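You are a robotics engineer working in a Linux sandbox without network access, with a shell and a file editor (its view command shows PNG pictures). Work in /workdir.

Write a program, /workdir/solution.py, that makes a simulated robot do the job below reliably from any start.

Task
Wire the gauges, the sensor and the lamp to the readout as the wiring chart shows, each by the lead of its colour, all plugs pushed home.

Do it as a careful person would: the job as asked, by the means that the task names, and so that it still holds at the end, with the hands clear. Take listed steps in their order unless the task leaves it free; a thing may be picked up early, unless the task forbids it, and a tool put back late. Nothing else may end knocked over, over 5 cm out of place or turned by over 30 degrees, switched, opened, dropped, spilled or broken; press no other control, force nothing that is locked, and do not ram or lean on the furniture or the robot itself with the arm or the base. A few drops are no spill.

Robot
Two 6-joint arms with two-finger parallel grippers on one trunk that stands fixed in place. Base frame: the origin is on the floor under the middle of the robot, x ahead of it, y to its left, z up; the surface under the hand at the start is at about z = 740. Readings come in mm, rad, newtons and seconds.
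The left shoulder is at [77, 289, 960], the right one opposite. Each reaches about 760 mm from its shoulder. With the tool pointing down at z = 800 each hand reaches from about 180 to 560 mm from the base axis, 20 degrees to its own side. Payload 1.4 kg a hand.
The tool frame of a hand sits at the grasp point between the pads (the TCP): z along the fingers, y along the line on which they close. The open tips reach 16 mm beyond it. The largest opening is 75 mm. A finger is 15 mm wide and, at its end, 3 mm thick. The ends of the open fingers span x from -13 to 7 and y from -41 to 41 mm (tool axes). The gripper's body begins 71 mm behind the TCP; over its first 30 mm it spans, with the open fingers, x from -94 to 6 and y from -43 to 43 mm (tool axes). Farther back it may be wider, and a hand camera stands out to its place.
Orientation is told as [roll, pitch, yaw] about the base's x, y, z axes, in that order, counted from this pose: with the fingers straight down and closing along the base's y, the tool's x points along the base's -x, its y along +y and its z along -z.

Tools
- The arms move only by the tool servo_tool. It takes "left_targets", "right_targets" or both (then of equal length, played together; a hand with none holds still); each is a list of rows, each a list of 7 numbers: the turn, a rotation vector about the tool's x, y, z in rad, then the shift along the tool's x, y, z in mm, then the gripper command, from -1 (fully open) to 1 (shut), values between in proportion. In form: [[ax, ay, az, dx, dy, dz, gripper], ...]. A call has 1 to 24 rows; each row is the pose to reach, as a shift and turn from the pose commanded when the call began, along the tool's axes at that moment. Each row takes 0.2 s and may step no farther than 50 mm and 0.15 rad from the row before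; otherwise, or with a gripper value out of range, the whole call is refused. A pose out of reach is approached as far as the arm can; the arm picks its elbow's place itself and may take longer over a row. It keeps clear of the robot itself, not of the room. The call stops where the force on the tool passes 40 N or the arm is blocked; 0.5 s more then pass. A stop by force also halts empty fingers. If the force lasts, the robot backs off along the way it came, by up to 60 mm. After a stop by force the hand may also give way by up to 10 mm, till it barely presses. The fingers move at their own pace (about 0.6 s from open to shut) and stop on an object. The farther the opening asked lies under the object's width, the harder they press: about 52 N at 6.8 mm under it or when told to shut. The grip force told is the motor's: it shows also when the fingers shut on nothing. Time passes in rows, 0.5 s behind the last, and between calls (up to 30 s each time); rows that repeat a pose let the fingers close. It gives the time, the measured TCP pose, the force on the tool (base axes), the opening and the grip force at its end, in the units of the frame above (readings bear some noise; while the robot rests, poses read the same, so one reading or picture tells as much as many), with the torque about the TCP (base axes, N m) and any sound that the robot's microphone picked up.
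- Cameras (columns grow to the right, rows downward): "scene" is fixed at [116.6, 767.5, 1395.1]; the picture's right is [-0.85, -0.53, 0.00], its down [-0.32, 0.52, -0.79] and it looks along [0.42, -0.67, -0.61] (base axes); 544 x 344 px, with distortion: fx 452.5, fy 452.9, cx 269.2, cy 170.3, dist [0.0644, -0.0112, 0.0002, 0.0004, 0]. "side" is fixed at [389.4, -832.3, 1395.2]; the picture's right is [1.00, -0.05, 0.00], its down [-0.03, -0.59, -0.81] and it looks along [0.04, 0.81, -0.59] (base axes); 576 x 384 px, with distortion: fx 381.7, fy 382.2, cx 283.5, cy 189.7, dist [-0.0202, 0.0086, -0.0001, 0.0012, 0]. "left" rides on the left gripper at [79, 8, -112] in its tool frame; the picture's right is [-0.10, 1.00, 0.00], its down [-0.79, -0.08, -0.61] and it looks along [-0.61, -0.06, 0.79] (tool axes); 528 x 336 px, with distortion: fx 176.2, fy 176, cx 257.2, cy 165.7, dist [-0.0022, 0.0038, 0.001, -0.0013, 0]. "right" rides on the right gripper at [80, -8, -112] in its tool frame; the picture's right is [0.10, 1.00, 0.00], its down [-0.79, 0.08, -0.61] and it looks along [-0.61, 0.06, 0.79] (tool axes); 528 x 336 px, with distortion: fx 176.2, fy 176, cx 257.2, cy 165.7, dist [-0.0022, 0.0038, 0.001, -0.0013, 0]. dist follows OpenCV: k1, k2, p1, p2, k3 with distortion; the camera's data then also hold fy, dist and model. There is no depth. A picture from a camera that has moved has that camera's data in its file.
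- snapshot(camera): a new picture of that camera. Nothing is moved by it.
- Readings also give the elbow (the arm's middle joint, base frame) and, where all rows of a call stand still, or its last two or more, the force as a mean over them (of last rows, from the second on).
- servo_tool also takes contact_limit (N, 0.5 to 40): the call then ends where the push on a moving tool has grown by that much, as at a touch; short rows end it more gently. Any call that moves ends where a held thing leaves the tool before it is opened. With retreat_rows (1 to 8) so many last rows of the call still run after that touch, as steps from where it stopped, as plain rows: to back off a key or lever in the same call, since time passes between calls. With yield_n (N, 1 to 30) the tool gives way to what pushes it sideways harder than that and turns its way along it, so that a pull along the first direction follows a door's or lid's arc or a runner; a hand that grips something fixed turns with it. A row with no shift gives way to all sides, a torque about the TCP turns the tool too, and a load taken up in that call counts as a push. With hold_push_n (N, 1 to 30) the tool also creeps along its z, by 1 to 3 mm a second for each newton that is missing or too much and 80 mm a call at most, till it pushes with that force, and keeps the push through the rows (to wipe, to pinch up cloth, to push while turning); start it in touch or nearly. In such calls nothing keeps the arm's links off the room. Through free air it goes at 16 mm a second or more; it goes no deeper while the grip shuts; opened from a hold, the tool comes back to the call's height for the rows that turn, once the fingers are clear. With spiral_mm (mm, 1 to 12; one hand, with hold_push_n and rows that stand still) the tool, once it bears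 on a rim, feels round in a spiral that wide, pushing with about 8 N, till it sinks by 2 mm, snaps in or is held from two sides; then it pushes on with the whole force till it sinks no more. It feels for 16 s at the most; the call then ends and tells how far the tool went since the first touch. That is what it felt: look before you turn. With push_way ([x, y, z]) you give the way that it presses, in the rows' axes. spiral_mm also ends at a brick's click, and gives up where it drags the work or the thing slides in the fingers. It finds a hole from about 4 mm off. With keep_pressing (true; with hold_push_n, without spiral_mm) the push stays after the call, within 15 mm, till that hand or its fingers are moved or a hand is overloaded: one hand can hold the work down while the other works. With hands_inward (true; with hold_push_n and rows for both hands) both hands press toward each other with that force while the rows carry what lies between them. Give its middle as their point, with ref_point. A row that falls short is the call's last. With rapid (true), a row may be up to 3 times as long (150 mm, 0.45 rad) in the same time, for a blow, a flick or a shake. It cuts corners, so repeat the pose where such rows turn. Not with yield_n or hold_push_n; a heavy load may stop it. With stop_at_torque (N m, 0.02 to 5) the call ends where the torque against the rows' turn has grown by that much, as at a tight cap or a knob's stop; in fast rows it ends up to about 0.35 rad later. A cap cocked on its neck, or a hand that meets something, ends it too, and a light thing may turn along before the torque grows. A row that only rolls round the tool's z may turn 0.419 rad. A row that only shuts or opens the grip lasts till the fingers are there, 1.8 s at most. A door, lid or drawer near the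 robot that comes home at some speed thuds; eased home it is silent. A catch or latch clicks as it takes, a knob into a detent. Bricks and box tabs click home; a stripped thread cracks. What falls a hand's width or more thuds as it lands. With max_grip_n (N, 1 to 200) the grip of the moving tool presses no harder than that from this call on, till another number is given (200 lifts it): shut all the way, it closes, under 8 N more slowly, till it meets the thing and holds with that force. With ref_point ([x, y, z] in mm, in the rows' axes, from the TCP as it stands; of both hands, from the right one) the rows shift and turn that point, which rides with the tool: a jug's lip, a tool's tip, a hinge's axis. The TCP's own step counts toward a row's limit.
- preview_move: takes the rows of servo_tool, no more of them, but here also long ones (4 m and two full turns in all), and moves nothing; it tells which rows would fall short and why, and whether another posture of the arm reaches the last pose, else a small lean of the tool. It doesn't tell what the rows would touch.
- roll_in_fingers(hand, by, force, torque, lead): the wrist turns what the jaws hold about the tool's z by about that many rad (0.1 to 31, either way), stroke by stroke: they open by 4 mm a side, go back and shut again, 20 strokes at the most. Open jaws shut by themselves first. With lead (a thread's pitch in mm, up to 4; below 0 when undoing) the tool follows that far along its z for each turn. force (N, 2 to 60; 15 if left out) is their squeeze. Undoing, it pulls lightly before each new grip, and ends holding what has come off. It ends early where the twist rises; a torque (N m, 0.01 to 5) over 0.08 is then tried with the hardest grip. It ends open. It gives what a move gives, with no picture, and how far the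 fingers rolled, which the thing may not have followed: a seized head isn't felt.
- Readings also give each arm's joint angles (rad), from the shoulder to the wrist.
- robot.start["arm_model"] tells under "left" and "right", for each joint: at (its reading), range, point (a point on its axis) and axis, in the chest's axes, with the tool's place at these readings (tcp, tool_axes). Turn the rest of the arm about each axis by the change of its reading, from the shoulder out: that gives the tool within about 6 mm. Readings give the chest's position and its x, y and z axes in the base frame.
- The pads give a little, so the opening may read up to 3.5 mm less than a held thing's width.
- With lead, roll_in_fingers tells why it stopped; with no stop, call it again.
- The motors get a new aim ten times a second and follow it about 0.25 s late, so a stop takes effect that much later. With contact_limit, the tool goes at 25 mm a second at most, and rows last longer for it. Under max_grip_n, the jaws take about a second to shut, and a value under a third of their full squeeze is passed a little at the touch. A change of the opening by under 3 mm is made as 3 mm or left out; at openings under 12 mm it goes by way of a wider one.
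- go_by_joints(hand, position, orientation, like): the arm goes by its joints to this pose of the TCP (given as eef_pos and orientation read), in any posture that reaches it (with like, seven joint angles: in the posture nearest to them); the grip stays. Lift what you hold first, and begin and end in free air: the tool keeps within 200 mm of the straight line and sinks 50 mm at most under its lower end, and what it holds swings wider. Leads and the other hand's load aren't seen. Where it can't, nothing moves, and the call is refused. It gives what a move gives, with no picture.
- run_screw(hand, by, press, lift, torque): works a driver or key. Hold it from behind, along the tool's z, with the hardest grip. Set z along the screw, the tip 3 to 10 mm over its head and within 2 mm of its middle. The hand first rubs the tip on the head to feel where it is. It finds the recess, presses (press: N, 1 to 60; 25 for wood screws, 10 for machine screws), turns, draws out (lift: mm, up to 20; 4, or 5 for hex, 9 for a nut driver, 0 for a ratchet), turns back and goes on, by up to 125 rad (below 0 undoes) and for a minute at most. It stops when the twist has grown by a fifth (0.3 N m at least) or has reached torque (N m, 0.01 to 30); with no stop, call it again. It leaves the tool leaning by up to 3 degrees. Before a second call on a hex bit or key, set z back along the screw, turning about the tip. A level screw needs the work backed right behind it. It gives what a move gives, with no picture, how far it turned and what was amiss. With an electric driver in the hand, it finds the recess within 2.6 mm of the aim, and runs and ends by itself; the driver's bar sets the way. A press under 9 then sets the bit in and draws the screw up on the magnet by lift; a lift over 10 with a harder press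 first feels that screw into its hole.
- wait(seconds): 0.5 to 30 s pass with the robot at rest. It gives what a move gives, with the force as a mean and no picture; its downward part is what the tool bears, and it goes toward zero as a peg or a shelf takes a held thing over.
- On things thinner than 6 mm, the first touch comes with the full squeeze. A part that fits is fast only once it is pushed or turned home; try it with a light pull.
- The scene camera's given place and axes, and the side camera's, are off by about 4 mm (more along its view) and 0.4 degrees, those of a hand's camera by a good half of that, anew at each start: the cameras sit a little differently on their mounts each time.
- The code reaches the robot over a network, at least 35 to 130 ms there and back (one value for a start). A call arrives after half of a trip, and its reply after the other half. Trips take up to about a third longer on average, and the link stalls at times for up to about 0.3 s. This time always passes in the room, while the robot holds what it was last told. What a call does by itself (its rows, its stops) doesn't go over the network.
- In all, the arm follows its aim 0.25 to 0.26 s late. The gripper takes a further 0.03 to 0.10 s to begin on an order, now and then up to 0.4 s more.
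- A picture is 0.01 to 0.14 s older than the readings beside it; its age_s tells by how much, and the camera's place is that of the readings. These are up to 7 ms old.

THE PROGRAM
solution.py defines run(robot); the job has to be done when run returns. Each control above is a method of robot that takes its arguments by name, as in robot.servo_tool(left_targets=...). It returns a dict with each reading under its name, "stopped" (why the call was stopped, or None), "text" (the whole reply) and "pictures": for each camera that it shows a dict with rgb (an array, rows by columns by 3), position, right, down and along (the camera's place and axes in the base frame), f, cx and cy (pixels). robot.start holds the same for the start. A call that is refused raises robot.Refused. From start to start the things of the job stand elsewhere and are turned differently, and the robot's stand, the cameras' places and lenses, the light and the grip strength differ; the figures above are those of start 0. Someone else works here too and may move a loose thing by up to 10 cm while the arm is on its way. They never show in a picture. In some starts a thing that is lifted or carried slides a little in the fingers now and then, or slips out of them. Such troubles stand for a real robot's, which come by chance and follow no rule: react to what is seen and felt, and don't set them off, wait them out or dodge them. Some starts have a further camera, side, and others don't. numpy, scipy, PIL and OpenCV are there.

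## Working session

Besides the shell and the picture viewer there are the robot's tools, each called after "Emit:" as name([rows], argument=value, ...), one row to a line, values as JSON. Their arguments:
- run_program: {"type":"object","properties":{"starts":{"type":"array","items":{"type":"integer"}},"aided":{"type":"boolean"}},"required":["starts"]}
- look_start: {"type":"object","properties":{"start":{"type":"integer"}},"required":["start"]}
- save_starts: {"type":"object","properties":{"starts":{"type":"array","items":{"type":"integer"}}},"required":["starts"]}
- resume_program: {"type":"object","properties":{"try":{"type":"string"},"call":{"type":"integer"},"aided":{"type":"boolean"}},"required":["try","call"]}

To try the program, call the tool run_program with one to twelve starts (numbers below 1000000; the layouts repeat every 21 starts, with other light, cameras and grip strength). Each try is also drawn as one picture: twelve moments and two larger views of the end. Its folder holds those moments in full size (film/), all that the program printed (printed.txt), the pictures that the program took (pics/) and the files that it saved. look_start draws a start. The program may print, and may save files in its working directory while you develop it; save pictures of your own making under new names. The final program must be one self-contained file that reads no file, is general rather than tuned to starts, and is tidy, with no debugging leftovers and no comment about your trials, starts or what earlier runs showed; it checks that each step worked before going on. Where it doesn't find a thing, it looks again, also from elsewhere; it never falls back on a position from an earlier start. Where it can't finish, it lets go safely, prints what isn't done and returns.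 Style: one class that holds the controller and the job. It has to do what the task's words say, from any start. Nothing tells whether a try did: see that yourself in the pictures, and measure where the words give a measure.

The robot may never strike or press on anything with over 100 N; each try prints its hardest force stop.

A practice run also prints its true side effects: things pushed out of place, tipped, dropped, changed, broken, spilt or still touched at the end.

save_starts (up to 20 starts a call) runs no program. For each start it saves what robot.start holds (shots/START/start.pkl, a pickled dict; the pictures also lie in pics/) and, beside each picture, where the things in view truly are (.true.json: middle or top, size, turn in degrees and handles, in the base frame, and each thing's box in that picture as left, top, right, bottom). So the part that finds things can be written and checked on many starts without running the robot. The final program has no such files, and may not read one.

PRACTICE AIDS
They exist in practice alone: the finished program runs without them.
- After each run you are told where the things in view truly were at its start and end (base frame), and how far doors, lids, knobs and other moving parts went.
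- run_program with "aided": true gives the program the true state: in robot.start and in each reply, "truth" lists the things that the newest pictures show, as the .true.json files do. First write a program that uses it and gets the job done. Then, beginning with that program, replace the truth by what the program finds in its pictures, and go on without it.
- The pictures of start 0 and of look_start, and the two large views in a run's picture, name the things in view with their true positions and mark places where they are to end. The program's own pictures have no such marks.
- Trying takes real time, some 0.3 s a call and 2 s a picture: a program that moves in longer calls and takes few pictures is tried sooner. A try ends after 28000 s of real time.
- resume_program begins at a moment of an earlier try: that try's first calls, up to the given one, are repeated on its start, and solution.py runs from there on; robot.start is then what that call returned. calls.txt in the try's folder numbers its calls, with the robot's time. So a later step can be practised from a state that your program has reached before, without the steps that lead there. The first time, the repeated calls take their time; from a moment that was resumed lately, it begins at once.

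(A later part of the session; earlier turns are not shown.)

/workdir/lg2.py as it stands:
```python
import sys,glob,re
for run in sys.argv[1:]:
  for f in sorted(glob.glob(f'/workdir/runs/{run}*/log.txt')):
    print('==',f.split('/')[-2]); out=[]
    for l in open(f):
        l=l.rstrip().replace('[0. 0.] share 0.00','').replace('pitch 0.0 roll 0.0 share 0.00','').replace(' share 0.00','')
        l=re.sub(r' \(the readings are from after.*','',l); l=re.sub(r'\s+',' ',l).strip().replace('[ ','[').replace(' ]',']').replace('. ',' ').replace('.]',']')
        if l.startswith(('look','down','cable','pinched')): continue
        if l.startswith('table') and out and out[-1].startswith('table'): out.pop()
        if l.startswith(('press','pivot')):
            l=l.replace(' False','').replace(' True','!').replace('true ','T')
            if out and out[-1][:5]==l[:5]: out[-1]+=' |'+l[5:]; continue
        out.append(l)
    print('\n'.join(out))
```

Emit:
run_program(starts=[0,12], aided=true)

```text
start 0: the program ran to its end; ended at 1047 s after 873 calls; force stops 0; side effects: none; picture: runs/028_start0/film.png
truly, at the start (base frame, mm): yellow lead middle [444.0, 311.0, 743.0]; yellow plug middle [428.0, 198.0, 748.0], turned 58.0 degrees; yellow plug middle [358.0, 237.0, 748.0], turned 76.0 degrees; red lead middle [514.0, 450.0, 743.0]; red plug middle [587.0, 363.0, 748.0], turned 105.0 degrees; red plug middle [512.0, 336.0, 748.0], turned 125.0 degrees; blue lead middle [457.0, -418.0, 744.0]; blue plug middle [495.0, -312.0, 748.0], turned 138.0 degrees; blue plug middle [417.0, -312.0, 748.0], turned -90.0 degrees; black lead middle [597.0, -425.0, 743.0]; black plug middle [624.0, -317.0, 748.0], turned 95.0 degrees; black plug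 middle [545.0, -327.0, 748.0], turned 89.0 degrees; orange lead middle [420.0, -273.0, 743.0]; orange plug middle [489.0, -186.0, 748.0], turned 74.0 degrees; orange plug middle [413.0, -162.0, 748.0], turned 79.0 degrees
truly, at the end (base frame, mm): yellow lead middle [379.0, 152.0, 781.0]; yellow plug middle [381.0, 70.0, 795.0], turned 77.0 degrees; yellow plug middle [502.0, 235.0, 774.0], turned -112.0 degrees; red lead middle [428.0, 18.0, 803.0]; red plug middle [382.0, 30.0, 795.0], turned 61.0 degrees; red plug middle [502.0, 100.0, 774.0], turned -99.0 degrees; blue lead middle [379.0, 18.0, 817.0]; blue plug middle [382.0, 109.0, 797.0], turned -16.0 degrees; blue plug middle [502.0, -25.0, 774.0], turned -97.0 degrees; black lead middle [398.0, -23.0, 806.0]; black plug middle [382.0, -8.0, 800.0], turned 123.0 degrees; black plug middle [498.0, -120.0, 773.0], turned -4.0 degrees; orange lead middle [397.0, -96.0, 796.0]; orange plug middle [382.0, -50.0, 797.0], turned 115.0 degrees; orange plug middle [500.0, -205.0, 774.0], turned 160.0 degrees

start 12: the program ran to its end; ended at 1424 s after 1195 calls; force stops 4, the hardest at 43 N; side effects: none; picture: runs/028_start12/film.png
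truly, at the start (base frame, mm): yellow lead middle [451.0, 397.0, 743.0]; yellow plug middle [434.0, 284.0, 748.0], turned 57.0 degrees; yellow plug middle [364.0, 323.0, 748.0], turned 75.0 degrees; red lead middle [580.0, 548.0, 743.0]; red plug middle [550.0, 438.0, 748.0], turned 50.0 degrees; red plug middle [485.0, 485.0, 748.0], turned 69.0 degrees; blue lead middle [463.0, -386.0, 743.0]; blue plug middle [501.0, -279.0, 748.0], turned 99.0 degrees; blue plug middle [421.0, -281.0, 748.0], turned 96.0 degrees; black lead middle [632.0, -384.0, 743.0]; black plug middle [641.0, -273.0, 748.0], turned 105.0 degrees; black plug middle [564.0, -296.0, 748.0], turned 99.0 degrees; orange lead middle [413.0, -259.0, 743.0]; orange plug middle [463.0, -160.0, 748.0], turned 87.0 degrees; orange plug middle [384.0, -152.0, 748.0], turned 87.0 degrees; end mill pack middle [342.0, -830.0, 758.0], turned -86.0 degrees
truly, at the end (base frame, mm): yellow lead middle [379.0, 202.0, 781.0]; yellow plug middle [382.0, 120.0, 795.0], turned 80.0 degrees; yellow plug middle [502.0, 285.0, 774.0], turned -114.0 degrees; red lead middle [417.0, 66.0, 789.0]; red plug middle [382.0, 80.0, 795.0], turned 60.0 degrees; red plug middle [502.0, 150.0, 774.0], turned -90.0 degrees; blue lead middle [396.0, 62.0, 838.0]; blue plug middle [382.0, 160.0, 795.0], turned -11.0 degrees; blue plug middle [502.0, 25.0, 774.0], turned -102.0 degrees; black lead middle [346.0, -143.0, 743.0]; black plug middle [440.0, -235.0, 748.0], turned -65.0 degrees; black plug middle [444.0, -51.0, 752.0], turned 19.0 degrees; orange lead middle [379.0, -82.0, 794.0]; orange plug middle [383.0, -1.0, 798.0], turned 134.0 degrees; orange plug middle [500.0, -154.0, 774.0], turned 0.0 degrees
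```

```bash
cd /workdir; python3 lg2.py 028_start0 | cut -c1-420
```

```text
== 028_start0
survey 3
survey 4 0.96 [158 308] h-69; 0.87 [234 334] h-84;
PICK [158 308] h-69 (40, 0)
held 8 w 15.0 [-0.5 17.7] a-51 T-e [0.5 -2.1 -3.9] tilt 90/88
MARK micrometer_held call 18 t 26.8 look 8
socket micrometer heading -0
check 9 clear 3.9 w 15.0 [-0.1 17.9] a-51 T-e [-0.1 0.2 -2.6] tilt 88/89
check 10 clear 3.5 w 15.0 [-0.7 17.6] a-51 T-e [0 -0.7 -2.8] tilt 89/90
press 6 [-0.9 9 5.1] F [-3 0 -9] T[0 8 0] 89
short 3.1 [1.1 14.8] a-51 T-e [0.6 -0.4 -0.4] tilt 89/90
press 6 [-0.7 0.9 2.5] F [-1 1 -7] T[0 -2 0] 88 | 6 [2.4 1.2 2.7] F [-2 0 -6] T[4 -2 0] 88 | 6 [-3.3 -0.2 2.8] F [-2 1 -6] T[-2 -3 0] 88 | 6 [-1.7 3.8 11.2] F [-6 0 -10] T[-1 0 8] 88 | 10 [-3.1 3.8 12.6] F [1 -0 -9] T[-1 0 9] 88 | 14 [-3.6 4.2 14.2] F [-1 -2 -14] T[-1 0 10] 88 | 18 [-4 4.8 15.9] F [-2 -1 -19] T[-1 0 10] 88
SOUND 67 heard: snap
press 22 [-4.7 4.6 20.6] F [0 -1 -20]! T[-1 0 14] 88 | 26 [-5.3 5.5 22] F [-2 -1 -27] T[-1 0 14] 87
MARK micrometer_done call 71 t 84.7 look 11
survey 12 0.97 [37 277] h48;
PICK [37 277] h48 (46, 0)
held 16 w 15.2 [-0.8 13.8] a-42 T-e [-1.9 -0.9 0.5] tilt 87/88
MARK 3_held call 83 t 100.5 look 16
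socket 3 heading 60
check 17 clear 4.3 w 15.2 [-1.2 13.6] a-31 T-e [-2.4 1.3 1.3] tilt 1/11
check 18 clear 4.8 w 15.1 [-1.2 13.6] a-31 T-e [-2.1 0.8 0.9] tilt 10/1
press 6 [-1.1 9.4 3.2] F [-1 1 -9] T[-3 10 2] 10
short 1.2 [-0.5 12.5] a-31 T-e [-3 -0.2 2.5] tilt 10/0
press 6 [-1.5 0.5 2.3] F [-2 0 -9] T[-4 0 2] 10 | 6 [2 0.5 1.7] F [1 1 -6] T[-1 0 2] 10 | 6 [-2.6 1.4 2.5] F [-0 2 -9] T[-6 2 2] 10 | 6 [0.8 3.4 2.5] F [-3 2 -10] T[-2 4 2] 10 | 6 [-3.1 -2.3 2] F [-1 1 -8] T[-5 -2 2] 10 | 6 [-2.5 2.6 2.1] F [1 1 -6] T[-5 3 2] 10 | 6 [0.5 -1.8 2.3] F [-1 1 -6] T[-2 -2 2] 10 | 6 [6.8 -0 5.1] F [1 -0 -5] T[4 -0 5] 10 | 10 [6.7 -0 6.3] F [-0 -1 -11] T[4 -0 5] 10 | 14 [6.8 0.4 8.3] F [0 -
Trying again: the red pin did not find its socket.
REST [80 260] h45
survey 21 0.97 [79 255] h33;
PINCH [79 255] h33 at [40 225] h33 (20, 0)
held 23 w 2.8
REST [80 260] h45
survey 25 0.97 [83 253] h30;
PICK [83 253] h30 (46, 0)
held 29 w 20.1 [-3.4 13.9] a-44 T-e [0.3 0.2 0.4] tilt 90/90
MARK 3_held call 254 t 275.4 look 29
socket 3 heading 60
check 30 clear 1.7 w 15.2 [-3.8 13.7] a-44 T-e [0.7 0.8 1.5] tilt 1/0
check 31 clear 2.0 w 15.2 [-3.4 13.9] a-44 T-e [0 0.9 1.1] tilt 1/0
press 6 [-1 9.2 1.2] F [0 1 -4] T[1 10 1] 1
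short -0.8 [-3.9 14.6] a-44 T-e [-0.2 1.1 0.6] tilt 1/0
press 6 [-1.4 -0.6 10.2] F [-0 -0 -6] T[-0 0 9] 1 | 10 [-2.2 -1.1 12.2] F [-1 -1 -9] T[-0 0 10] 1
SOUND 277 heard: snap
press 14 [-2 -0.7 17.6] F [1 -1 -9]! T[-0 0 15] 1 | 18 [-1.1 -0.1 19] F [-1 -0 -17] T[-0 0 15] 0
MARK 3_done call 281 t 307.3 look 32
survey 33 0.95 [1 208] h-129; 0.93 [78 173] h-129;
PICK [1 208] h-129 (15, 180)
held 37 w 15.1 [1.4 11.5] a105 T-e [-0.9 0.4 0.6] tilt 90/90
REST [0 200] h78
survey 39 0.97 [-0 198] h-105; 0.97 [75 169] h-108;
PICK [-0 198] h-105 (40, 0)
held 43 w 15.1 [-2.3 13.2] a-52 T-e [0.9 -0.8 -0.1] tilt 90/88
MARK height gauge_held call 310 t 352.4 look 43
socket height gauge heading -0
check 44 clear 4.4 w 15.1 [-1.4 13.7] a-52 T-e [0.8 -0.6 -0.7] tilt 89/90
check 45 clear 4.3 w 15.1 [-1.9 13.4] a-51 T-e [0.5 -0.9 -0.6] tilt 89/89
press 6 [-0.4 10.4 3.3] F [-2 -1 -8] T[1 8 0] 89
short 1.3 [-1.2 12.3] a-51 T-e [0.1 -0.3 0.1] tilt 89/89
press 6 [-1.4 1.5 10] F [-2 1 -8] T[0 0 8] 89 | 10 [-2.8 2.2 11.7] F [2 0 -9] T[0 0 9] 89 | 14 [-2.6 2.4 13.9] F [-4 1 -14] T[0 0 10] 89
SOUND 336 heard: snap
press 18 [-4.2 2.7 18.5] F [3 -0 -13]! T[0 0 14] 89 | 22 [-4 2.9 19.8] F [-6 1 -25] T[-1 0 14] 88
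MARK height gauge_done call 340 t 389.3 look 46
survey 47 0.60 [130 244] h-9;
PICK [130 244] h-9 (46, 0)
held 51 w 15.1 [-1.7 13.7] a-45 T-e [0.5 -0.4 -0.3] tilt 90/89
MARK 2_held call 352 t 406.7 look 51
socket 2 heading 80
check 52 clear 2.4 w 15.1 [-1.7 13.7] a-44 T-e [-0.2 1 0.4] tilt 1/0
check 53 clear 2.5 w 15.1 [-1.7 13.7] a-45 T-e [0.8 1 0.6] tilt 1/1
press 6 [-0.6 10.5 2] F [0 0 -5] T[2 11 1] 2
short 0.0 [-1.7 13.7] a-45 T-e [0.1 1.2 0.7] tilt 2/0
press 6 [-0.9 0.5 9.6] F [-0 -0 -5] T[-1 0 9] 2 | 10 [-0.9 1.2 12.1] F [-2 0 -9] T[-1 0 10] 2 | 14 [-0.8 1.4 13.8] F [-3 -1 -16] T[-1 0 11] 2
SOUND 375 heard: snap
press 18 [-1.5 1.7 18.3] F [-1 -0 -16]! T[-1 0 15] 2 | 22 [-0.8 3.4 20.2] F [-6 0 -25] T[-1 0 15] 3
MARK 2_done call 379 t 441.6 look 54
survey 55 0.96 [65 -343] h87; 0.91 [142 -343] h87;
PICK [65 -343] h87 (40, 0)
held 59 w 15.0 [-1.9 13.9] a-49 T-e [1.2 -0 -1.3] tilt 89/89
MARK ring gauge_held call 392 t 463.8 look 59
socket ring gauge heading -0
check 60 clear 3.5 w 15.0 [-1.9 13.9] a-50 T-e [0.6 -1.6 -3] tilt 91/88
check 61 clear 3.3 w 15.0 [-2.2 13.6] a-50 T-e [0.6 -0.3 0.4] tilt 89/90
press 6 [-0.1 7.7 2] F [-3 -1 -8] T[1 8 0] 89
short 0.0 [-2.2 13.6] a-50 T-e [-0.1 -0.2 -2.2] tilt 89/90
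press 6 [0 -0.6 5.7] F [-1 -1 -7] T[0 2 0] 89 | 10 [-0.4 -0.7 7] F [-3 0 -8] T[0 3 0] 89 | 14 [-0.9 -1.3 8] F [-3 1 -13] T[0 3 0] 88 | 18 [-1 -1.4 8.9] F [-1 -2 -17] T[0 3 0] 88 | 22 [-1.9 -2.2 10.3] F [-4 -2 -21] T[0 2 0] 88 | 26 [-2.1 -2.9 11.3] F [-5 -3 -26] T[0 3 0] 88 | 30 [-2.5 -3.5 12.6] F [-7 -1 -31] T[0 2 0] 88
STOP 419 stopped in row 4 (right hand): the arm was blocked; the commanded pose is now the measured one
press 33 [5.4 -6.2 2.1] F [-0 0 0] T[3 -4 -3] 86 | 6 [4.1 -1.4 6.2] F [-2 -1 -7] T[4 2 0] 88 | 10 [5.7 -1.5 7.3] F [-2 -2 -10] T[6 2 0] 88 | 14 [5.4 -1.7 8.3] F [-3 -1 -14] T[6 2 0] 88 | 18 [4.4 -2.2 9.2] F [-2 -1 -16] T[6 2 0] 88 | 22 [4.2 -3 10.4] F [-2 -1 -20] T[6 2 0] 88 | 26 [3.5 -3.7 12] F [-3 1 -22] T[6 2 1] 88 | 30 [4.1 -4.3 12.6] F [-6 -1 -27] T[6 2 1] 87
STOP 435 stopped in row 5 (right hand): the arm was blocked; the commanded pose is now the measured one
press 33 [11.2 -7.2 2.2] F [0 0 0] T[9 -5 -3] 85 | 6 [-3.2 -1.9 6.1] F [-2 1 -5] T[-3 1 0] 89 | 10 [-1.9 -3 10.3] F [6 -1 -5] T[-1 0 4] 89 | 14 [-3.1 -3.1 15.6] F [7 -1 -6] T[-1 0 8] 89 | 18 [-2.3 -4.5 19] F [2 -2 -15] T[-1 0 10] 89
SOUND 448 heard: snap
press 22 [-3.6 -5.2 24.4] F [1 -0 -17]! T[-1 0 14] 89 | 26 [-3.3 -5.8 25.6] F [-1 -3 -26] T[-1 0 14] 87
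MARK ring gauge_done call 452 t 543.8 look 62
survey 63 0.92 [130 -289] h-48;
PICK [130 -289] h-48 (46, 0)
held 67 w 15.2 [-2 15.4] a-42 T-e [-0 -0.8 -1.7] tilt 88/88
MARK 1_held call 464 t 559.4 look 67
socket 1 heading 165
check 68 clear 2.3 w 15.1 [-2 15.4] a-45 T-e [-1.1 0.1 -1.2] tilt 4/3
check 69 clear 2.0 w 15.1 [-2.2 15.3] a-45 T-e [-0.3 -0.9 -2.2] tilt 1/0
press 6 [0.5 11.9 5.8] F [-0 2 -7] T[-2 10 1] 0
short 3.8 [-0.1 12] a-45 T-e [-0.7 -0.1 2] tilt 0/1
press 6 [-1.4 0.2 7.7] F [1 0 -3] T[-0 0 7] 0 | 10 [-2.4 0.5 11] F [0 0 -8] T[-0 0 10] 0 | 14 [-2.1 0.9 13.4] F [0 -1 -14] T[-0 0 11] 0
SOUND 488 heard: snap
press 18 [-3.6 0.6 17.5] F [1 0 -19]! T[-0 0 14] 1 | 22 [-3 2.9 20.9] F [-1 2 -25] T[-0 0 14] 0
MARK 1_done call 492 t 595.5 look 70
survey 71 0.65 [192 -358] h111;
survey 72 0.90 [193 -357] h99; 0.90 [273 -346] h96;
PICK [192 -358] h111 (5, 0)
held 76 w 15.1 [-5.5 11.1] a-85 T-e [0.3 0.6 -1.4] tilt 90/90
MARK sensor_held call 507 t 622.0 look 76
PIVOT -47
check 78 clear 3.8 w 15.0 [-4.6 6.8] a-52 T-e [6.7 -0.5 0.2] tilt 101/64
socket sensor heading -0
check 79 clear 2.8 w 15.0 [-4.4 6.9] a-50 T-e [6 -0.2 -1.3] tilt 127/88
check 80 clear 2.8 w 15.0 [-4.6 6.8] a-50 T-e [6.6 -0.7 -1.8] tilt 128/89
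press 6 [-1.2 7.8 9] F [-3 -2 -9] T[5 8 6] 128
short 7.0 [-0.4 1] a-50 T-e [8.4 -0.2 5] tilt 128/90
press 6 [-1.8 -0.7 2.4] F [-2 -1 -8] T[6 1 5] 128 | 6 [4.4 -1.4 2.3] F [-2 -1 -7] T[12 0 6] 128 | 6 [-4.9 -0.6 2.7] F [-3 -1 -8] T[4 1 6] 128 | 6 [2 1.3 2.2] F [-0 0 -7] T[10 4 5] 128 | 6 [-2 -3.4 2.6] F [-1 0 -7] T[7 -2 6] 128 | 6 [0.4 1.6 2.5] F [-2 -0 -9] T[8 4 5] 127 | 6 [2 -4.8 2] F [-3 0 -8] T[10 -3 5] 128 | 6 [6.4 -1.5 5] F [-5 -1 -7] T[15 0 9] 128 | 10 [5.9 -2.2 6] F [-4 -1 -9] T[14 0 8] 128 | 14 [5 -2.4 7] F
STOP 601 stopped in row 5 (right hand): the arm was blocked; the commanded pose is now the measured one
press 33 [8.4 -2.9 1] F [-1 0 -2] T[15 -1 5] 125 | 6 [-6.9 -0.1 2.5] F [-1 -1 -6] T[2 2 5] 127 | 6 [4.4 1.6 1.9] F [-1 0 -8] T[12 4 5] 126 | 6 [-5.5 -4.9 2.5] F [-2 -1 -8] T[3 -3 5] 126 | 6 [-5.7 0.7 2.2] F [-2 -2 -8] T[2 3 5] 127 | 6 [4.5 -2.3 3.7] F [1 -0 -5] T[13 -1 7] 127 | 6 [-0.4 4.2 2.2] F [-0 -1 -6] T[8 6 5] 126 | 6 [-0.8 -5.4 2.6] F [-2 0 -7] T[8 -3 5] 127
Trying again: the black pin did not find its socket.
REST [0 -180] h14
survey 83 0.94 [121 -322] h-6; 0.80 [14 -169] h45;
PINCH [14 -169] h45 at [-21 -201] h45 (20, 0)
held 85 w 2.2
REST [0 -180] h44
survey 87 0.93 [121 -320] h-3; 0.81 [3 -171] h51;
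PICK [3 -171] h51 (40, 0)
held 91 w 15.0 [-0.6 15.4] a-63 T-e [-0.5 -1 -2.6] tilt 107/76
MARK sensor_held call 692 t 816.6 look 91
socket sensor heading -0
check 92 clear 5.6 w 15.0 [-0.8 15.3] a-65 T-e [-0.5 -0.5 -2.6] tilt 94/88
check 93 clear 5.4 w 15.0 [-0.4 15.5] a-66 T-e [-0.4 -0.9 -2.2] tilt 92/89
press 6 [-1.1 9.5 4.7] F [-0 -2 -6] T[-2 10 0] 91
short 2.7 [1.3 12.8] a-66 T-e [1.2 -0.4 0.9] tilt 91/89
press 6 [0.1 -2.3 4.4] F [1 -0 -7] T[0 0 3] 91 | 10 [-0.2 -2.6 7.1] F [-0 -2 -10] T[0 0 5] 91 | 14 [-1.5 -3.2 9.6] F [0 0 -10] T[0 0 6] 91
SOUND 715 heard: snap
press 18 [-2 -3.3 13.4] F [-3 -1 -18]! T[0 0 9] 91 | 22 [-1.8 -4.1 14.5] F [-2 -2 -27] T[0 0 8] 90
MARK sensor_done call 719 t 848.0 look 94
survey 95 0.81 [120 -313] h-33;
PICK [120 -313] h-33 (46, 0)
held 99 w 15.1 [-1.1 15.3] a-45 T-e [0.2 -1.1 -1.5] tilt 90/89
MARK TRIG_held call 731 t 863.6 look 99
socket TRIG heading -55
check 100 clear 3.3 w 15.1 [-1.1 15.3] a-45 T-e [0.8 -0.8 -1] tilt 1/1
check 101 clear 3.8 w 15.1 [-0.6 15.7] a-43 T-e [0.1 -0.7 -0.5] tilt 0/1
press 6 [-0.9 8.1 4.3] F [-3 0 -9] T[-0 7 2] 1
short 2.3 [0.7 13.7] a-43 T-e [-0 -1.1 2] tilt 1/0
press 6 [-1.9 0.2 4.7] F [1 -1 -6] T[1 -1 4] 2 | 10 [-2.7 0.2 7.1] F [-0 0 -8] T[1 -1 6] 1 | 14 [-1 -0.1 8.8] F [0 1 -12] T[0 -0 7] 1 | 18 [-1.8 -0.4 11] F [1 -0 -16] T[0 -0 8] 1
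SOUND 755 heard: snap
press 22 [-1.5 -0.6 13.4] F [-1 0 -21]! T[0 -0 9] 1 | 26 [-1.8 -1.2 14.6] F [0 0 -21] T[0 -0 10] 0
MARK TRIG_done call 759 t 899.2 look 102
survey 103 0.96 [61 -190] h69; 0.77 [137 -211] h69;
PICK [61 -190] h69 (40, 0)
held 107 w 15.1 [-2.1 15.3] a-50 T-e [0.4 -0.4 -0.1] tilt 90/90
MARK lamp_held call 771 t 916.6 look 107
socket lamp heading -0
check 108 clear 4.2 w 15.1 [-2.6 14.9] a-50 T-e [0.5 0.1 -0.3] tilt 90/90
check 109 clear 5.4 w 15.1 [-2.8 14.8] a-50 T-e [0.3 -0.6 0.7] tilt 90/90
press 6 [-0.4 8.2 1.8] F [-2 1 -8] T[1 9 0] 89
short -0.2 [-2.9 15] a-50 T-e [0.3 -1.1 0.1] tilt 89/89
press 6 [-1.2 -2.2 5.5] F [-3 -0 -8] T[0 0 4] 90 | 10 [-2.2 -2.7 7.1] F [-0 -0 -9] T[0 -1 4] 90 | 14 [-3.4 -2.5 9.3] F [-3 -0 -13] T[0 -1 6] 89
SOUND 793 heard: snap
press 18 [-3.6 -2.6 14.4] F [-0 -1 -17]! T[0 0 10] 90 | 22 [-3.5 -3.6 15.7] F [-7 -1 -25] T[0 0 10] 89
MARK lamp_done call 797 t 947.9 look 110
survey 111 0.80 [122 -229] h48;
PINCH [122 -229] h48 at [87 -262] h38 (20, 0)
held 113 w 2.8
REST [80 -260] h42
survey 115 0.92 [137 -263] h18;
PINCH [137 -263] h18 at [92 -281] h18 (20, 0)
held 117 w 2.5
REST [100 -280] h23
survey 119 0.91 [125 -286] h6;
PICK [125 -286] h6 (46, 0)
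held 123 w 15.1 [-3 14.4] a-42 T-e [0.8 -1.7 -3.5] tilt 88/88
MARK OUT_held call 845 t 1009.3 look 123
socket OUT heading -65
check 124 clear 4.7 w 15.1 [-2.3 14.8] a-42 T-e [-0.2 -1 -2.4] tilt 0/0
check 125 clear 4.1 w 15.1 [-2.3 14.8] a-42 T-e [-0.3 -0.4 -1.7] tilt 1/1
press 6 [-0.6 6.8 5.6] F [-4 0 -9] T[-1 6 1] 1
short 3.6 [-0.3 11.8] a-42 T-e [0.6 -0.7 2.4] tilt 1/1
press 6 [-1.4 -0 4.7] F [-1 -0 -7] T[-0 -0 4] 0 | 10 [-2.1 0 6.8] F [-0 -1 -8] T[-0 -0 6] 1 | 14 [-3.2 0 8.2] F [-1 1 -12] T[-0 -0 6] 1
SOUND 868 heard: snap
press 18 [-4.3 0.1 12.9] F [0 2 -13]! T[0 -0 11] 0 | 22 [-2.6 -1 14.2] F [-1 -0 -21] T[0 -0 11] 1
MARK OUT_done call 872 t 1042.5 look 126
```

View /workdir/runs/028_start0/film.png

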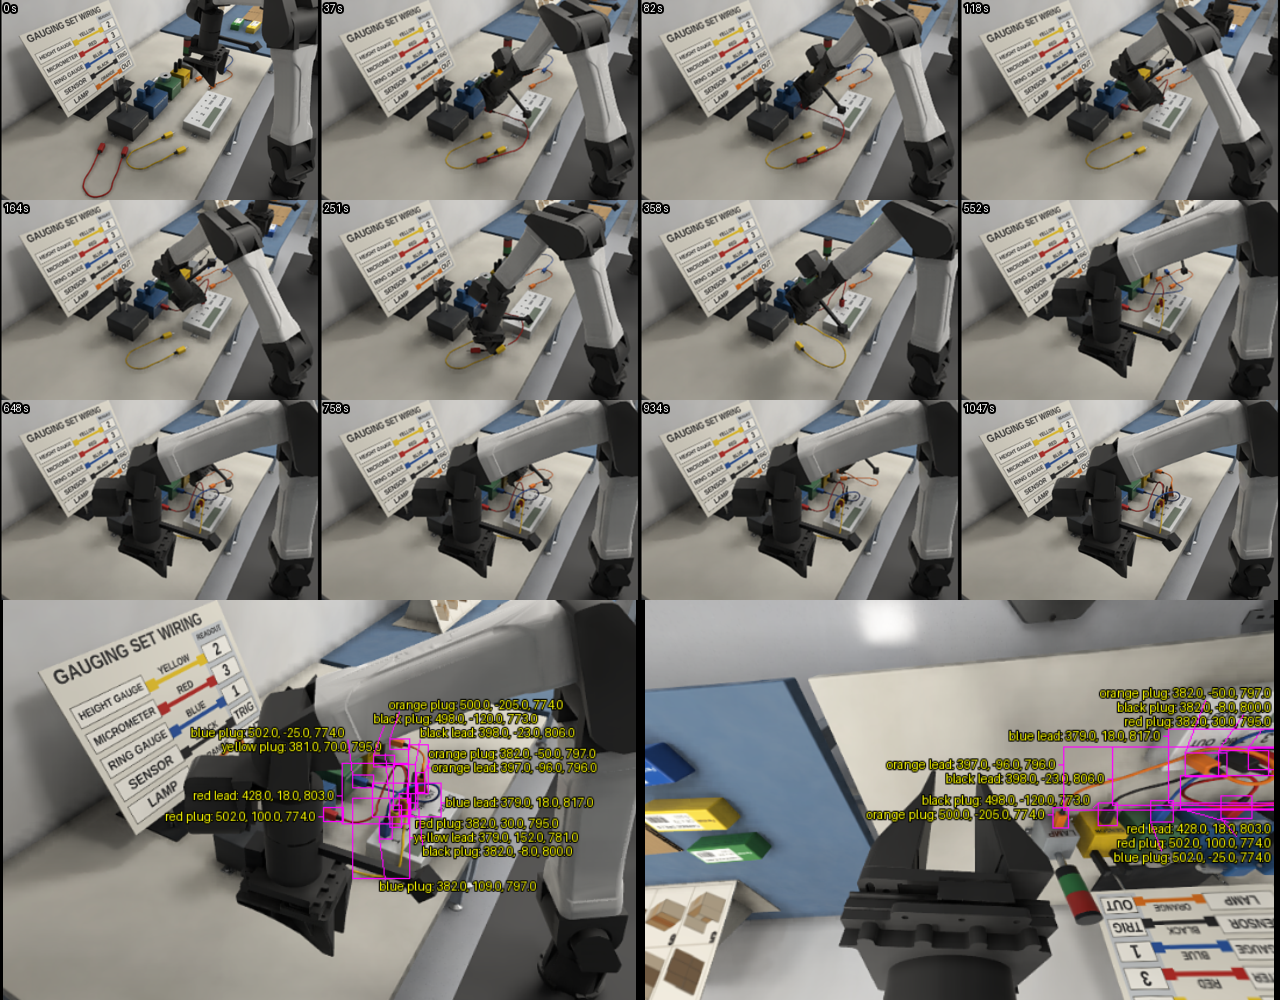

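```bash
cd /workdir; cat t30.py; python3 t30.py 028_start0 | cut -c1-300
```

```text
import sys; from harness import *
for run in sys.argv[1:]:
    print(run); last={}
    fs=sorted(glob.glob(f'runs/{run}*/look_*.pkl'))
    for f in fs:
        d=pickle.load(open(f,'rb'))
        for name,c in d['seated'].items():
            fr=socket_frame(name)
            T=[t for t in d['truth'] if t[0].startswith(c)]
            if not T: continue
            t=min(T,key=lambda t:np.linalg.norm(t[1]-carry(fr,(0,0,-16))))
            p=carry(inverse(fr),t[1])+(0,0,16-(PIN_LENGTH[c]-12)/2)
            if np.linalg.norm(p)>60: continue
            key=(tuple(np.round(p)),)
            if name not in last or np.abs(last[name]-p).max()>1.2:
                print(' ',f[-7:-4],d['hand'],name,c,p.round(1),'tilt',t[3]); last[name]=p
028_start0
  012 left micrometer red [-1.  0.  0.] tilt 88
  033 left 3 red [-0.  0.  1.] tilt 0
  047 left height gauge yellow [0. 0. 0.] tilt 89
  055 right 2 yellow [-0.  1.  1.] tilt 1
  063 right ring gauge blue [-1.  0.  0.] tilt 89
  071 right 1 blue [-0. -1. -1.] tilt 1
  095 right sensor black [ 0.  0. -2.] tilt 90
  103 right TRIG black [-0.  2. -2.] tilt 5
  111 right lamp orange [0. 0. 0.] tilt 89
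```

```bash
cd /workdir; python3 lg2.py 028_start12 | cut -c1-250
```

```text
== 028_start12
survey 3 0.93 [134 406] h-129; 0.73 [197 360] h-126;
PICK [134 406] h-129 (15, 180)
held 7 w 15.2 [1.2 12] a104 T-e [0.7 4.9 5.5] tilt 91/89
REST [140 420] h130
survey 9 0.83 [157 417] h-75; 0.68 [132 416] h-63;
PICK [132 416] h-63 (40, 0)
held 13 w 15.2 [-2.4 15.2] a-50 T-e [-0.3 -6.6 -3.2] tilt 90/90
MARK micrometer_held call 34 t 53.1 look 13
socket micrometer heading -0
check 14 clear 4.4 w 15.2 [-2.1 15.5] a-50 T-e [0 -2.3 -4.9] tilt 90/90
check 15 clear 4.8 w 15.2 [-2.3 15.4] a-51 T-e [-0.1 -1.8 -5.2] tilt 90/89
press 6 [1.2 8.8 3.2] F [-3 1 -8] T[2 6 -4] 88
short 1.2 [-1.6 14.3] a-51 T-e [0.7 -2.7 -4.3] tilt 89/89
press 6 [-1.1 2.8 11] F [-4 1 -9] T[0 -2 5] 89 | 10 [-1.8 3.1 12.5] F [-1 1 -10] T[0 -2 5] 89 | 14 [-2.5 3.1 14.1] F [-2 -0 -13] T[-1 -2 6] 89
SOUND 61 heard: snap
press 18 [-3.7 3.1 18.9] F [4 -1 -14]! T[0 -2 10] 89 | 22 [-3.2 3.8 20] F [-5 -1 -26] T[-1 -2 10] 88
MARK micrometer_done call 65 t 91.2 look 16
survey 17 0.96 [34 303] h57;
PICK [34 303] h57 (46, 0)
Trying again: the fingers missed the red plug.
survey 22 0.92 [30 304] h60;
PINCH [30 304] h60 at [-11 210] h60 (20, 0)
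held 24 w 2.8
REST [80 280] h70
survey 26 0.97 [72 281] h63;
PICK [72 281] h63 (46, 0)
held 30 w 15.2 [-0.4 14.2] a-45 T-e [1 2.2 -5.6] tilt 90/89
MARK 3_held call 106 t 150.1 look 30
socket 3 heading 60
check 31 clear 2.6 w 15.2 [-0.5 14.1] a-44 T-e [3.7 3.7 -0.8] tilt 1/1
check 32 clear 2.8 w 15.2 [-0.2 14.4] a-44 T-e [3.5 3.1 -0.2] tilt 1/1
press 6 [-0.6 10.1 3.7] F [-1 -0 -6] T[4 13 1] 1
short 1.7 [0.7 12.9] a-44 T-e [3.6 2.8 1] tilt 1/0
press 6 [-0.9 -0.3 9.3] F [1 0 -4] T[4 2 9] 1 | 10 [-1.3 -0.5 11.8] F [-1 -1 -9] T[4 2 10] 1
SOUND 128 heard: snap
press 14 [-2.6 -0.9 16.6] F [-0 -1 -11]! T[4 2 15] 1 | 18 [-1.3 -0.3 18.1] F [-1 -2 -18] T[4 2 15] 1
MARK 3_done call 132 t 181.8 look 33
survey 34 0.97 [15 242] h-123; 0.95 [82 206] h-126;
PICK [15 242] h-123 (15, 180)
held 38 w 15.2 [0.7 11.6] a105 T-e [-1.1 3 4.1] tilt 90/89
REST [20 240] h94
survey 40 0.95 [17 236] h-99; 0.92 [79 205] h-108;
PICK [17 236] h-99 (25, 0)
held 44 w 14.9 [-2.9 13.3] a-65 T-e [0.9 -4.8 2.5] tilt 90/90
MARK height gauge_held call 161 t 227.1 look 44
socket height gauge heading -0
check 45 clear 3.1 w 15.2 [-2.5 13.5] a-65 T-e [0.4 -2.2 -3.9] tilt 90/89
check 46 clear 4.5 w 15.2 [-2.5 13.5] a-65 T-e [-0.2 -2 -4.7] tilt 90/90
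press 6 [-0.6 8.6 2.6] F [-1 0 -5] T[0 7 -4] 89
short 0.6 [-2.1 13] a-65 T-e [0.6 -2.1 -4.3] tilt 89/90
press 6 [-1.4 0.9 6] F [1 -0 -4] T[0 -2 0] 90 | 10 [-1.9 1.4 10.7] F [3 0 -10] T[0 -2 4] 90 | 14 [-2.7 1.6 13.3] F [5 -0 -11] T[-1 -2 6] 89
SOUND 185 heard: snap
press 18 [-2.8 1.4 18.6] F [2 0 -18]! T[0 -2 10] 89 | 22 [-3.2 2.2 19.7] F [4 0 -22] T[-1 -2 10] 88
MARK height gauge_done call 189 t 261.8 look 47
survey 48 0.79 [128 226] h-36;
PINCH [128 226] h-36 at [85 249] h-26 (20, 0)
held 50 w 2.8
REST [80 240] h-26
survey 52 0.82 [136 263] h-3;
PICK [136 263] h-3 (46, 0)
held 56 w 15.2 [-0.9 13.6] a-45 T-e [0.8 -4.6 -3.4] tilt 90/89
MARK 2_held call 219 t 301.1 look 56
socket 2 heading 80
check 57 clear 3.5 w 15.2 [-1.2 13.3] a-43 T-e [2.9 4.5 2.8] tilt 1/1
check 58 clear 3.5 w 15.2 [-1.4 13.2] a-43 T-e [3.5 5.3 3.3] tilt 1/0
press 6 [-0.5 9.1 0.1] F [-1 -1 -7] T[3 14 1] 1
short -1.9 [-2.4 14.9] a-43 T-e [2.8 4.4 0.9] tilt 2/0
press 6 [-1.5 -0.5 9.7] F [2 -1 -5] T[3 4 8] 1 | 10 [-2 -0.9 11.9] F [-1 -2 -10] T[3 4 10] 1
SOUND 242 heard: snap
press 14 [-3 -0.6 17.2] F [1 -1 -11]! T[3 4 15] 1 | 18 [-1.5 0 18.5] F [-2 -1 -19] T[3 4 15] 0
MARK 2_done call 246 t 333.8 look 59
survey 60 0.96 [69 -361] h90; 0.91 [148 -361] h90;
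PICK [69 -361] h90 (40, 0)
held 64 w 15.2 [-2.4 15.7] a-51 T-e [-0 4.5 -4.3] tilt 90/89
MARK ring gauge_held call 259 t 355.0 look 64
socket ring gauge heading -0
check 65 clear 1.3 w 14.9 [-1.9 16] a-51 T-e [0.4 -3.1 -7.2] tilt 89/90
check 66 clear 2.6 w 14.9 [-2.8 15.4] a-49 T-e [-0.7 -1.6 -6.6] tilt 89/89
press 6 [-0 7.8 7] F [-0 -1 -8] T[0 8 -4] 90
short 5.0 [0 11] a-49 T-e [1.8 -2.8 -2.3] tilt 90/90
press 6 [-0.7 -3.2 6.6] F [-1 -0 -6] T[0 -2 1] 90 | 10 [-2.4 -3.5 11.5] F [2 2 -6] T[0 -2 4] 90 | 14 [-2.6 -4.9 14.9] F [-1 1 -11] T[0 -2 6] 90
SOUND 285 heard: snap
press 18 [-3.4 -5.1 19.3] F [3 -2 -15]! T[0 -2 10] 90 | 22 [-3.1 -6.8 20.9] F [-0 -3 -22] T[0 -2 10] 89
MARK ring gauge_done call 289 t 392.2 look 67
survey 68 0.93 [115 -299] h-45;
PICK [115 -299] h-45 (46, 0)
held 72 w 15.2 [-1.5 13.5] a-42 T-e [1.8 -4.4 -1.4] tilt 85/88
MARK 1_held call 301 t 407.9 look 72
socket 1 heading 170
check 73 clear 3.2 w 15.2 [-1.5 13.5] a-39 T-e [-4.1 3.3 -1] tilt 4/3
check 74 clear 4.2 w 15.2 [-1 13.9] a-38 T-e [-4.7 3.3 -0.9] tilt 1/2
press 6 [-0.6 10.1 4.8] F [-1 2 -8] T[-5 13 1] 1
short 2.8 [0.5 11.5] a-38 T-e [-4.8 1.6 0.5] tilt 1/1
press 6 [-0.5 -0.3 8.6] F [-1 -3 -6] T[-4 3 9] 1 | 10 [-0.9 0.1 11.2] F [1 -2 -10] T[-4 3 10] 1 | 14 [-1.2 0.8 13.7] F [-1 -2 -16] T[-4 3 11] 1
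SOUND 327 heard: snap
press 18 [-1.9 1.1 18.9] F [1 -2 -17]! T[-4 3 15] 1 | 22 [-2 3.5 22] F [-2 -0 -23] T[-4 3 15] 1
MARK 1_done call 331 t 447.1 look 75
survey 76 0.82 [210 -377] h114;
PICK [210 -377] h114 (5, 0)
held 80 w 15.2 [-6.7 11.8] a-85 T-e [-0.7 5.2 -2.1] tilt 90/90
MARK sensor_held call 344 t 470.5 look 80
PIVOT -47
check 82 clear 6.1 w 15.2 [-4.6 10.2] a-77 T-e [1.1 4.7 -0.6] tilt 97/90
PIVOT -47
check 84 clear 3.4 w 15.2 [-4.5 6.8] a-47 T-e [7.4 5.2 -1.3] tilt 98/60
socket sensor heading -0
check 85 clear 2.2 w 15.2 [-4.8 6.6] a-46 T-e [7 -2.1 -4.5] tilt 128/89
check 86 clear 2.5 w 15.2 [-4.8 6.6] a-46 T-e [7.2 -2.4 -4.6] tilt 128/90
press 6 [-0.4 8.8 8] F [-4 0 -11] T[7 8 2] 128
short 6.0 [-1.3 1.6] a-46 T-e [8.3 -1.8 1.9] tilt 129/90
press 6 [-1 -1.9 2.8] F [-3 -0 -7] T[7 0 2] 128 | 6 [2.9 -1.6 2.4] F [-1 0 -6] T[11 0 1] 128 | 6 [-2.9 -1.5 2.9] F [-2 0 -9] T[5 0 2] 128 | 6 [1.3 0.9 2.7] F [-5 -2 -10] T[9 2 1] 128 | 6 [-1.7 -4.3 3.1] F [-2 0 -7] T[7 -3 2] 128 | 6 [-0.3 2.1 3] F [-
STOP 457 stopped in row 5 (right hand): the arm was blocked; the commanded pose is now the measured one
press 33 [8.8 -6 1.4] F [-2 1 -2] T[15 -4 1] 125 | 6 [-6.6 -0.8 2.7] F [-2 -1 -8] T[1 1 1] 126 | 6 [4 1.9 2.4] F [-2 -0 -7] T[12 3 1] 126 | 6 [-4.3 -4 2.6] F [-2 -0 -8] T[4 -3 1] 126 | 6 [-3.9 0.6 2.8] F [-3 0 -8] T[4 2 1] 126 | 6 [5.9 -3.6 5.9] F [-
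STOP 502 stopped in row 4 (right hand): the force on the tool passed its limit at 43 N
press 33 [7.1 -3.7 4.7] F [-4 1 -3] T[13 -2 4] 124 | 6 [-0.8 5.3 3.1] F [-3 1 -6] T[7 7 1] 126 | 6 [-0.4 -6.4 2.3] F [0 -0 -6] T[8 -5 1] 126
Trying again: the black pin did not find its socket.
REST [100 -160] h-1
survey 89 0.90 [117 -151] h24; 0.69 [139 -306] h-24;
PINCH [117 -151] h24 at [70 -163] h14 (20, 0)
held 91 w 2.2
REST [0 -180] h19
survey 93 0.91 [115 -281] h21; 0.78 [7 -163] h54;
PICK [7 -163] h54 (40, 0)
held 97 w 15.2 [-2.9 15] a-61 T-e [-1.2 2.1 -8.4] tilt 109/79
MARK sensor_held call 554 t 701.0 look 97
socket sensor heading -0
check 98 clear 5.1 w 15.2 [-1.9 15.7] a-69 T-e [-2.4 -2 -7.8] tilt 98/82
check 99 clear 4.9 w 15.2 [-2.2 15.5] a-69 T-e [-2 -2.6 -7.5] tilt 91/90
press 6 [-0.3 8.1 6.7] F [1 -0 -6] T[-2 8 -4] 89
short 4.7 [0.9 10.6] a-69 T-e [1.5 -2.6 -2.4] tilt 90/89
press 6 [-0.7 -2.7 4.5] F [-6 -1 -6] T[0 -2 -1] 90 | 10 [-1.3 -3.1 7] F [0 -1 -10] T[0 -2 1] 90 | 14 [-1.6 -3.9 9.4] F [1 -1 -13] T[0 -2 2] 90 | 18 [-2.4 -4.3 11.4] F [-0 -3 -20] T[0 -2 2] 89 | 22 [-2.6 -5.2 12.3] F [-2 -2 -24] T[-1 -2 2] 89
STOP 579 stopped in row 5 (right hand): the arm was blocked (hand on something outside); the commanded pose is now the measured one
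press 26 [0.2 -6.7 0.5] F [-1 0 -1] T[-1 -6 -4] 87 | 6 [3.1 -0.5 1.7] F [-0 -2 -8] T[4 0 -4] 90 | 6 [-3.1 -1.8 2.4] F [2 -2 -6] T[-2 -1 -3] 90 | 6 [2 1.5 1.7] F [-1 1 -7] T[3 2 -4] 90 | 6 [-1.5 -2.7 3.7] F [3 -0 -6] T[0 -2 -1] 90 | 6 [-1.8 1.5 2] F [
STOP 632 stopped in row 4 (right hand): the arm was blocked (hand on something outside); the commanded pose is now the measured one
press 30 [-0.3 -7.1 -0.4] F [-1 -0 -2] T[-1 -6 -4] 86 | 6 [5.1 0.7 2.2] F [-0 0 -4] T[7 1 -4] 89 | 6 [-6.5 -1.2 1.7] F [1 -1 -7] T[-5 0 -4] 90 | 6 [4.7 1 1.9] F [-1 2 -5] T[6 2 -4] 90 | 6 [-3 -3.1 2.7] F [2 -1 -6] T[-2 -3 -3] 90 | 6 [-5.1 1.5 1.9] F 
Trying again: the black pin did not find its socket.
REST [100 -140] h2
survey 102 0.92 [99 -136] h18; 0.87 [114 -287] h-15;
PINCH [99 -136] h18 at [52 -146] h8 (45, 25)
STOP 711 stopped in row 1 (right hand): the force on the tool passed its limit at 40 N
Trying again: the fingers missed the black lead.
survey 105 0.93 [114 -286] h-15; 0.87 [97 -121] h36;
PINCH [97 -121] h36 at [53 -143] h26 (20, 0)
held 107 w 2.5
REST [0 -180] h34
survey 109 0.79 [5 -170] h48; 0.75 [115 -285] h3;
PICK [5 -170] h48 (40, 0)
held 113 w 15.2 [-2.6 14.5] a-62 T-e [-0.9 1.7 -9.7] tilt 109/78
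MARK sensor_held call 742 t 908.7 look 113
socket sensor heading -0
check 114 clear 5.2 w 15.2 [-0.9 15.6] a-69 T-e [-3.2 -1.8 -7.2] tilt 98/82
check 115 clear 5.0 w 15.2 [-0.9 15.6] a-70 T-e [-2.1 -1.8 -7.3] tilt 90/89
press 6 [-0.2 7.7 6.3] F [-0 -2 -8] T[-3 8 -4] 89
short 4.3 [2 11] a-70 T-e [0.7 -2.5 -2.5] tilt 89/90
press 6 [-1.1 -2.3 4.1] F [-4 0 -6] T[0 -2 -1] 89 | 10 [-1.2 -2.8 6.7] F [2 -1 -10] T[-1 -2 0] 89 | 14 [-1.5 -3.4 7.9] F [0 -1 -16] T[-1 -2 0] 88 | 18 [-3.1 -3.9 9.5] F [-1 2 -15] T[-1 -2 0] 88 | 22 [-2.4 -4.6 10.3] F [1 -0 -23] T[-1 -2 0] 88
STOP 767 stopped in row 5 (right hand): the arm was blocked (hand on something outside); the commanded pose is now the measured one
press 26 [0.4 -7 -2.7] F [-0 1 2] T[-1 -7 -7] 85 | 6 [3.5 -0.3 1.7] F [-0 -0 -5] T[4 0 -4] 88 | 6 [-2 -1.9 3.5] F [1 1 -3] T[-1 -2 -2] 89 | 6 [2.5 0.6 1.8] F [-1 0 -5] T[3 1 -4] 89 | 6 [-1.1 -2.4 4.2] F [3 0 -7] T[-1 -2 -1] 89 | 10 [-1.6 -2.6 6.8] F 
STOP 805 stopped in row 5 (right hand): the arm was blocked (hand on something outside); the commanded pose is now the measured one
press 26 [0.2 -6.9 -4] F [1 0 2] T[-1 -6 -8] 85 | 6 [-2.3 3.5 2] F [1 -1 -8] T[-2 4 -4] 88 | 6 [2.1 -4.3 1.3] F [2 -1 -7] T[2 -4 -4] 89 | 6 [6 -1.3 1.5] F [2 -2 -7] T[6 -1 -4] 89 | 6 [-6.5 -1.9 2] F [1 0 -5] T[-6 -1 -4] 88 | 6 [4.8 1.2 1.8] F [2 -0 -
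Trying again: the black pin did not find its socket.
REST [100 -140] h2
survey 118 0.91 [100 -135] h21; 0.89 [113 -291] h-24;
PINCH [100 -135] h21 at [53 -145] h11 (45, 25)
held 120 w 2.2
REST [-0 -180] h34
survey 122 0.79 [10 -173] h45; 0.70 [114 -285] h-0;
PICK [10 -173] h45 (40, 0)
held 126 w 15.2 [-1.9 14.8] a-63 T-e [-1.4 2.4 -8.6] tilt 110/77
MARK sensor_held call 915 t 1094.8 look 126
socket sensor heading -0
check 127 clear 4.9 w 15.2 [-0.9 15.5] a-69 T-e [-2.5 -1.6 -6.9] tilt 97/83
check 128 clear 4.9 w 15.2 [-1.4 15.2] a-69 T-e [-1.7 -1.7 -6.4] tilt 90/90
press 6 [0.1 8.6 6.6] F [1 -0 -7] T[-2 9 -4] 90
short 4.6 [1.6 10.3] a-69 T-e [2.6 -2 -2.5] tilt 90/90
press 6 [-1.2 -2.7 3.9] F [-2 -2 -8] T[0 -2 -1] 90 | 6 [2.9 -2.3 1.7] F [1 -1 -7] T[5 -2 -4] 90 | 6 [-2.4 -2.5 4.4] F [-0 1 -3] T[0 -2 -1] 90 | 10 [-2.7 -2.9 7] F [2 -1 -7] T[0 -2 0] 90 | 14 [-2.9 -3.6 8.8] F [1 -2 -15] T[0 -2 1] 89 | 18 [-3.3 -4.3 1
STOP 956 stopped in row 5 (right hand): the arm was blocked (hand on something outside); the commanded pose is now the measured one
press 26 [-1 -7.5 -1.2] F [-1 0 2] T[-1 -7 -5] 87 | 6 [-0.6 -1.8 4.2] F [-9 -2 -7] T[0 -2 -1] 90 | 10 [-1.6 -2.9 7.3] F [-4 -2 -11] T[0 -2 1] 90 | 14 [-1.9 -3.7 9.5] F [-6 -1 -16] T[0 -2 1] 89 | 18 [-3 -3.8 10.1] F [-4 -2 -14] T[-1 -2 1] 89 | 22 [-2.
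STOP 970 stopped in row 4 (right hand): the arm was blocked (hand on something outside); the commanded pose is now the measured one
press 26 [-0.8 -6.4 0.4] F [-1 0 -1] T[-1 -6 -4] 87 | 6 [-2.2 -2.8 4.5] F [4 -0 -6] T[0 -2 -1] 90 | 10 [-2.1 -3.5 7.3] F [1 -1 -10] T[0 -2 1] 90 | 14 [-2.9 -4.3 9.4] F [1 -1 -15] T[0 -2 1] 89 | 18 [-3.4 -4.7 10.3] F [-1 0 -20] T[-1 -2 1] 89 | 22 [-4.
STOP 984 stopped in row 5 (right hand): the arm was blocked (hand on something outside); the commanded pose is now the measured one
press 26 [-1.2 -7.1 -1.4] F [1 1 2] T[-1 -7 -6] 86 | 6 [-1.3 2.8 1.8] F [2 -2 -8] T[0 3 -4] 89 | 6 [-1.5 -2.9 4.2] F [0 -1 -7] T[0 -2 -1] 90 | 10 [-2.5 -2.7 6.8] F [4 -1 -10] T[0 -2 0] 90 | 14 [-3.5 -3.6 9.2] F [0 2 -10] T[0 -2 1] 89 | 18 [-3.6 -4.8 
STOP 1005 stopped in row 5 (right hand): the arm was blocked (hand on something outside); the commanded pose is now the measured one
press 26 [-1.3 -6.9 0.7] F [0 1 -2] T[-1 -6 -4] 87 | 6 [6 -0.6 2.2] F [1 -1 -8] T[8 0 -4] 89 | 6 [-5.7 -1.4 2] F [0 1 -6] T[-4 -1 -4] 89 | 6 [4.2 1.9 1.8] F [2 -1 -7] T[6 3 -4] 90 | 6 [-4.2 -3.3 3] F [2 2 -4] T[-2 -3 -3] 89 | 6 [-4.6 0.7 2.2] F [0 2 
Trying again: the black pin did not find its socket.
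REST [100 -140] h2
survey 131 0.93 [112 -291] h-21; 0.92 [99 -136] h18;
PINCH [99 -136] h18 at [52 -145] h18 (45, 25)
STOP 1084 stopped in row 1 (right hand): the force on the tool passed its limit at 40 N
Trying again: the fingers missed the black lead.
survey 134 0.92 [112 -291] h-12; 0.90 [96 -121] h30;
PINCH [96 -121] h30 at [52 -140] h20 (45, 0)
STOP 1097 stopped in row 1 (right hand): the force on the tool passed its limit at 40 N
Trying again: the fingers missed the black lead.
survey 137 0.94 [48 -201] h66; 0.90 [111 -234] h66;
PICK [48 -201] h66 (40, 0)
held 141 w 15.2 [-2.1 14.9] a-50 T-e [0.6 3 -5.4] tilt 90/90
MARK lamp_held call 1110 t 1315.4 look 141
socket lamp heading -0
check 142 clear 5.0 w 15.2 [-2.5 14.7] a-50 T-e [-0.6 -1.6 -5.6] tilt 90/90
check 143 clear 4.8 w 15.2 [-2.5 14.7] a-51 T-e [-0.9 -1.7 -5.8] tilt 91/89
press 6 [-0.1 9.1 4.1] F [-3 -0 -6] T[0 8 -3] 89
short 2.1 [-1.3 12.8] a-51 T-e [0.7 -2.1 -3.6] tilt 89/89
press 6 [-1.2 -2.4 5.8] F [-3 -0 -7] T[0 -2 0] 90 | 10 [-2.1 -2.5 7.7] F [2 -1 -9] T[0 -2 1] 89 | 14 [-2.5 -3.3 9.4] F [-1 -1 -14] T[0 -2 2] 89
SOUND 1133 heard: snap
press 18 [-4 -3.6 14.4] F [3 -2 -14]! T[0 -2 6] 89 | 22 [-3.6 -4.3 15.4] F [-4 -0 -23] T[-1 -2 6] 88
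MARK lamp_done call 1137 t 1348.1 look 144
survey 145 0.89 [111 -230] h42;
PINCH [111 -230] h42 at [75 -262] h42 (20, 0)
held 147 w 2.8
REST [60 -200] h42
survey 149 0.82 [88 -191] h60;
PICK [88 -191] h60 (46, 0)
held 153 w 15.2 [-1.9 14.4] a-30 T-e [2.1 3 -6] tilt 77/76
MARK OUT_held call 1167 t 1387.9 look 153
socket OUT heading -45
check 154 clear 4.0 w 15.2 [-2.2 14.1] a-33 T-e [2.1 -5 -1.2] tilt 2/4
check 155 clear 4.2 w 15.2 [-2 14.2] a-33 T-e [2.8 -5.7 -0.9] tilt 1/0
press 6 [0.2 8.6 4.6] F [-1 1 -7] T[1 3 1] 2
short 2.6 [-0.6 12.1] a-33 T-e [1.9 -3.4 1] tilt 2/0
press 6 [-1.5 0 4.9] F [-1 -1 -5] T[1 -4 4] 1 | 10 [-2.9 0.5 7.4] F [-0 -1 -8] T[1 -5 6] 2
SOUND 1190 heard: snap
press 14 [-4.6 0.2 12.6] F [1 0 -12]! T[1 -4 11] 1 | 18 [-2 -0.2 14] F [-1 -1 -17] T[1 -4 11] 2
MARK OUT_done call 1194 t 1420.4 look 156
```

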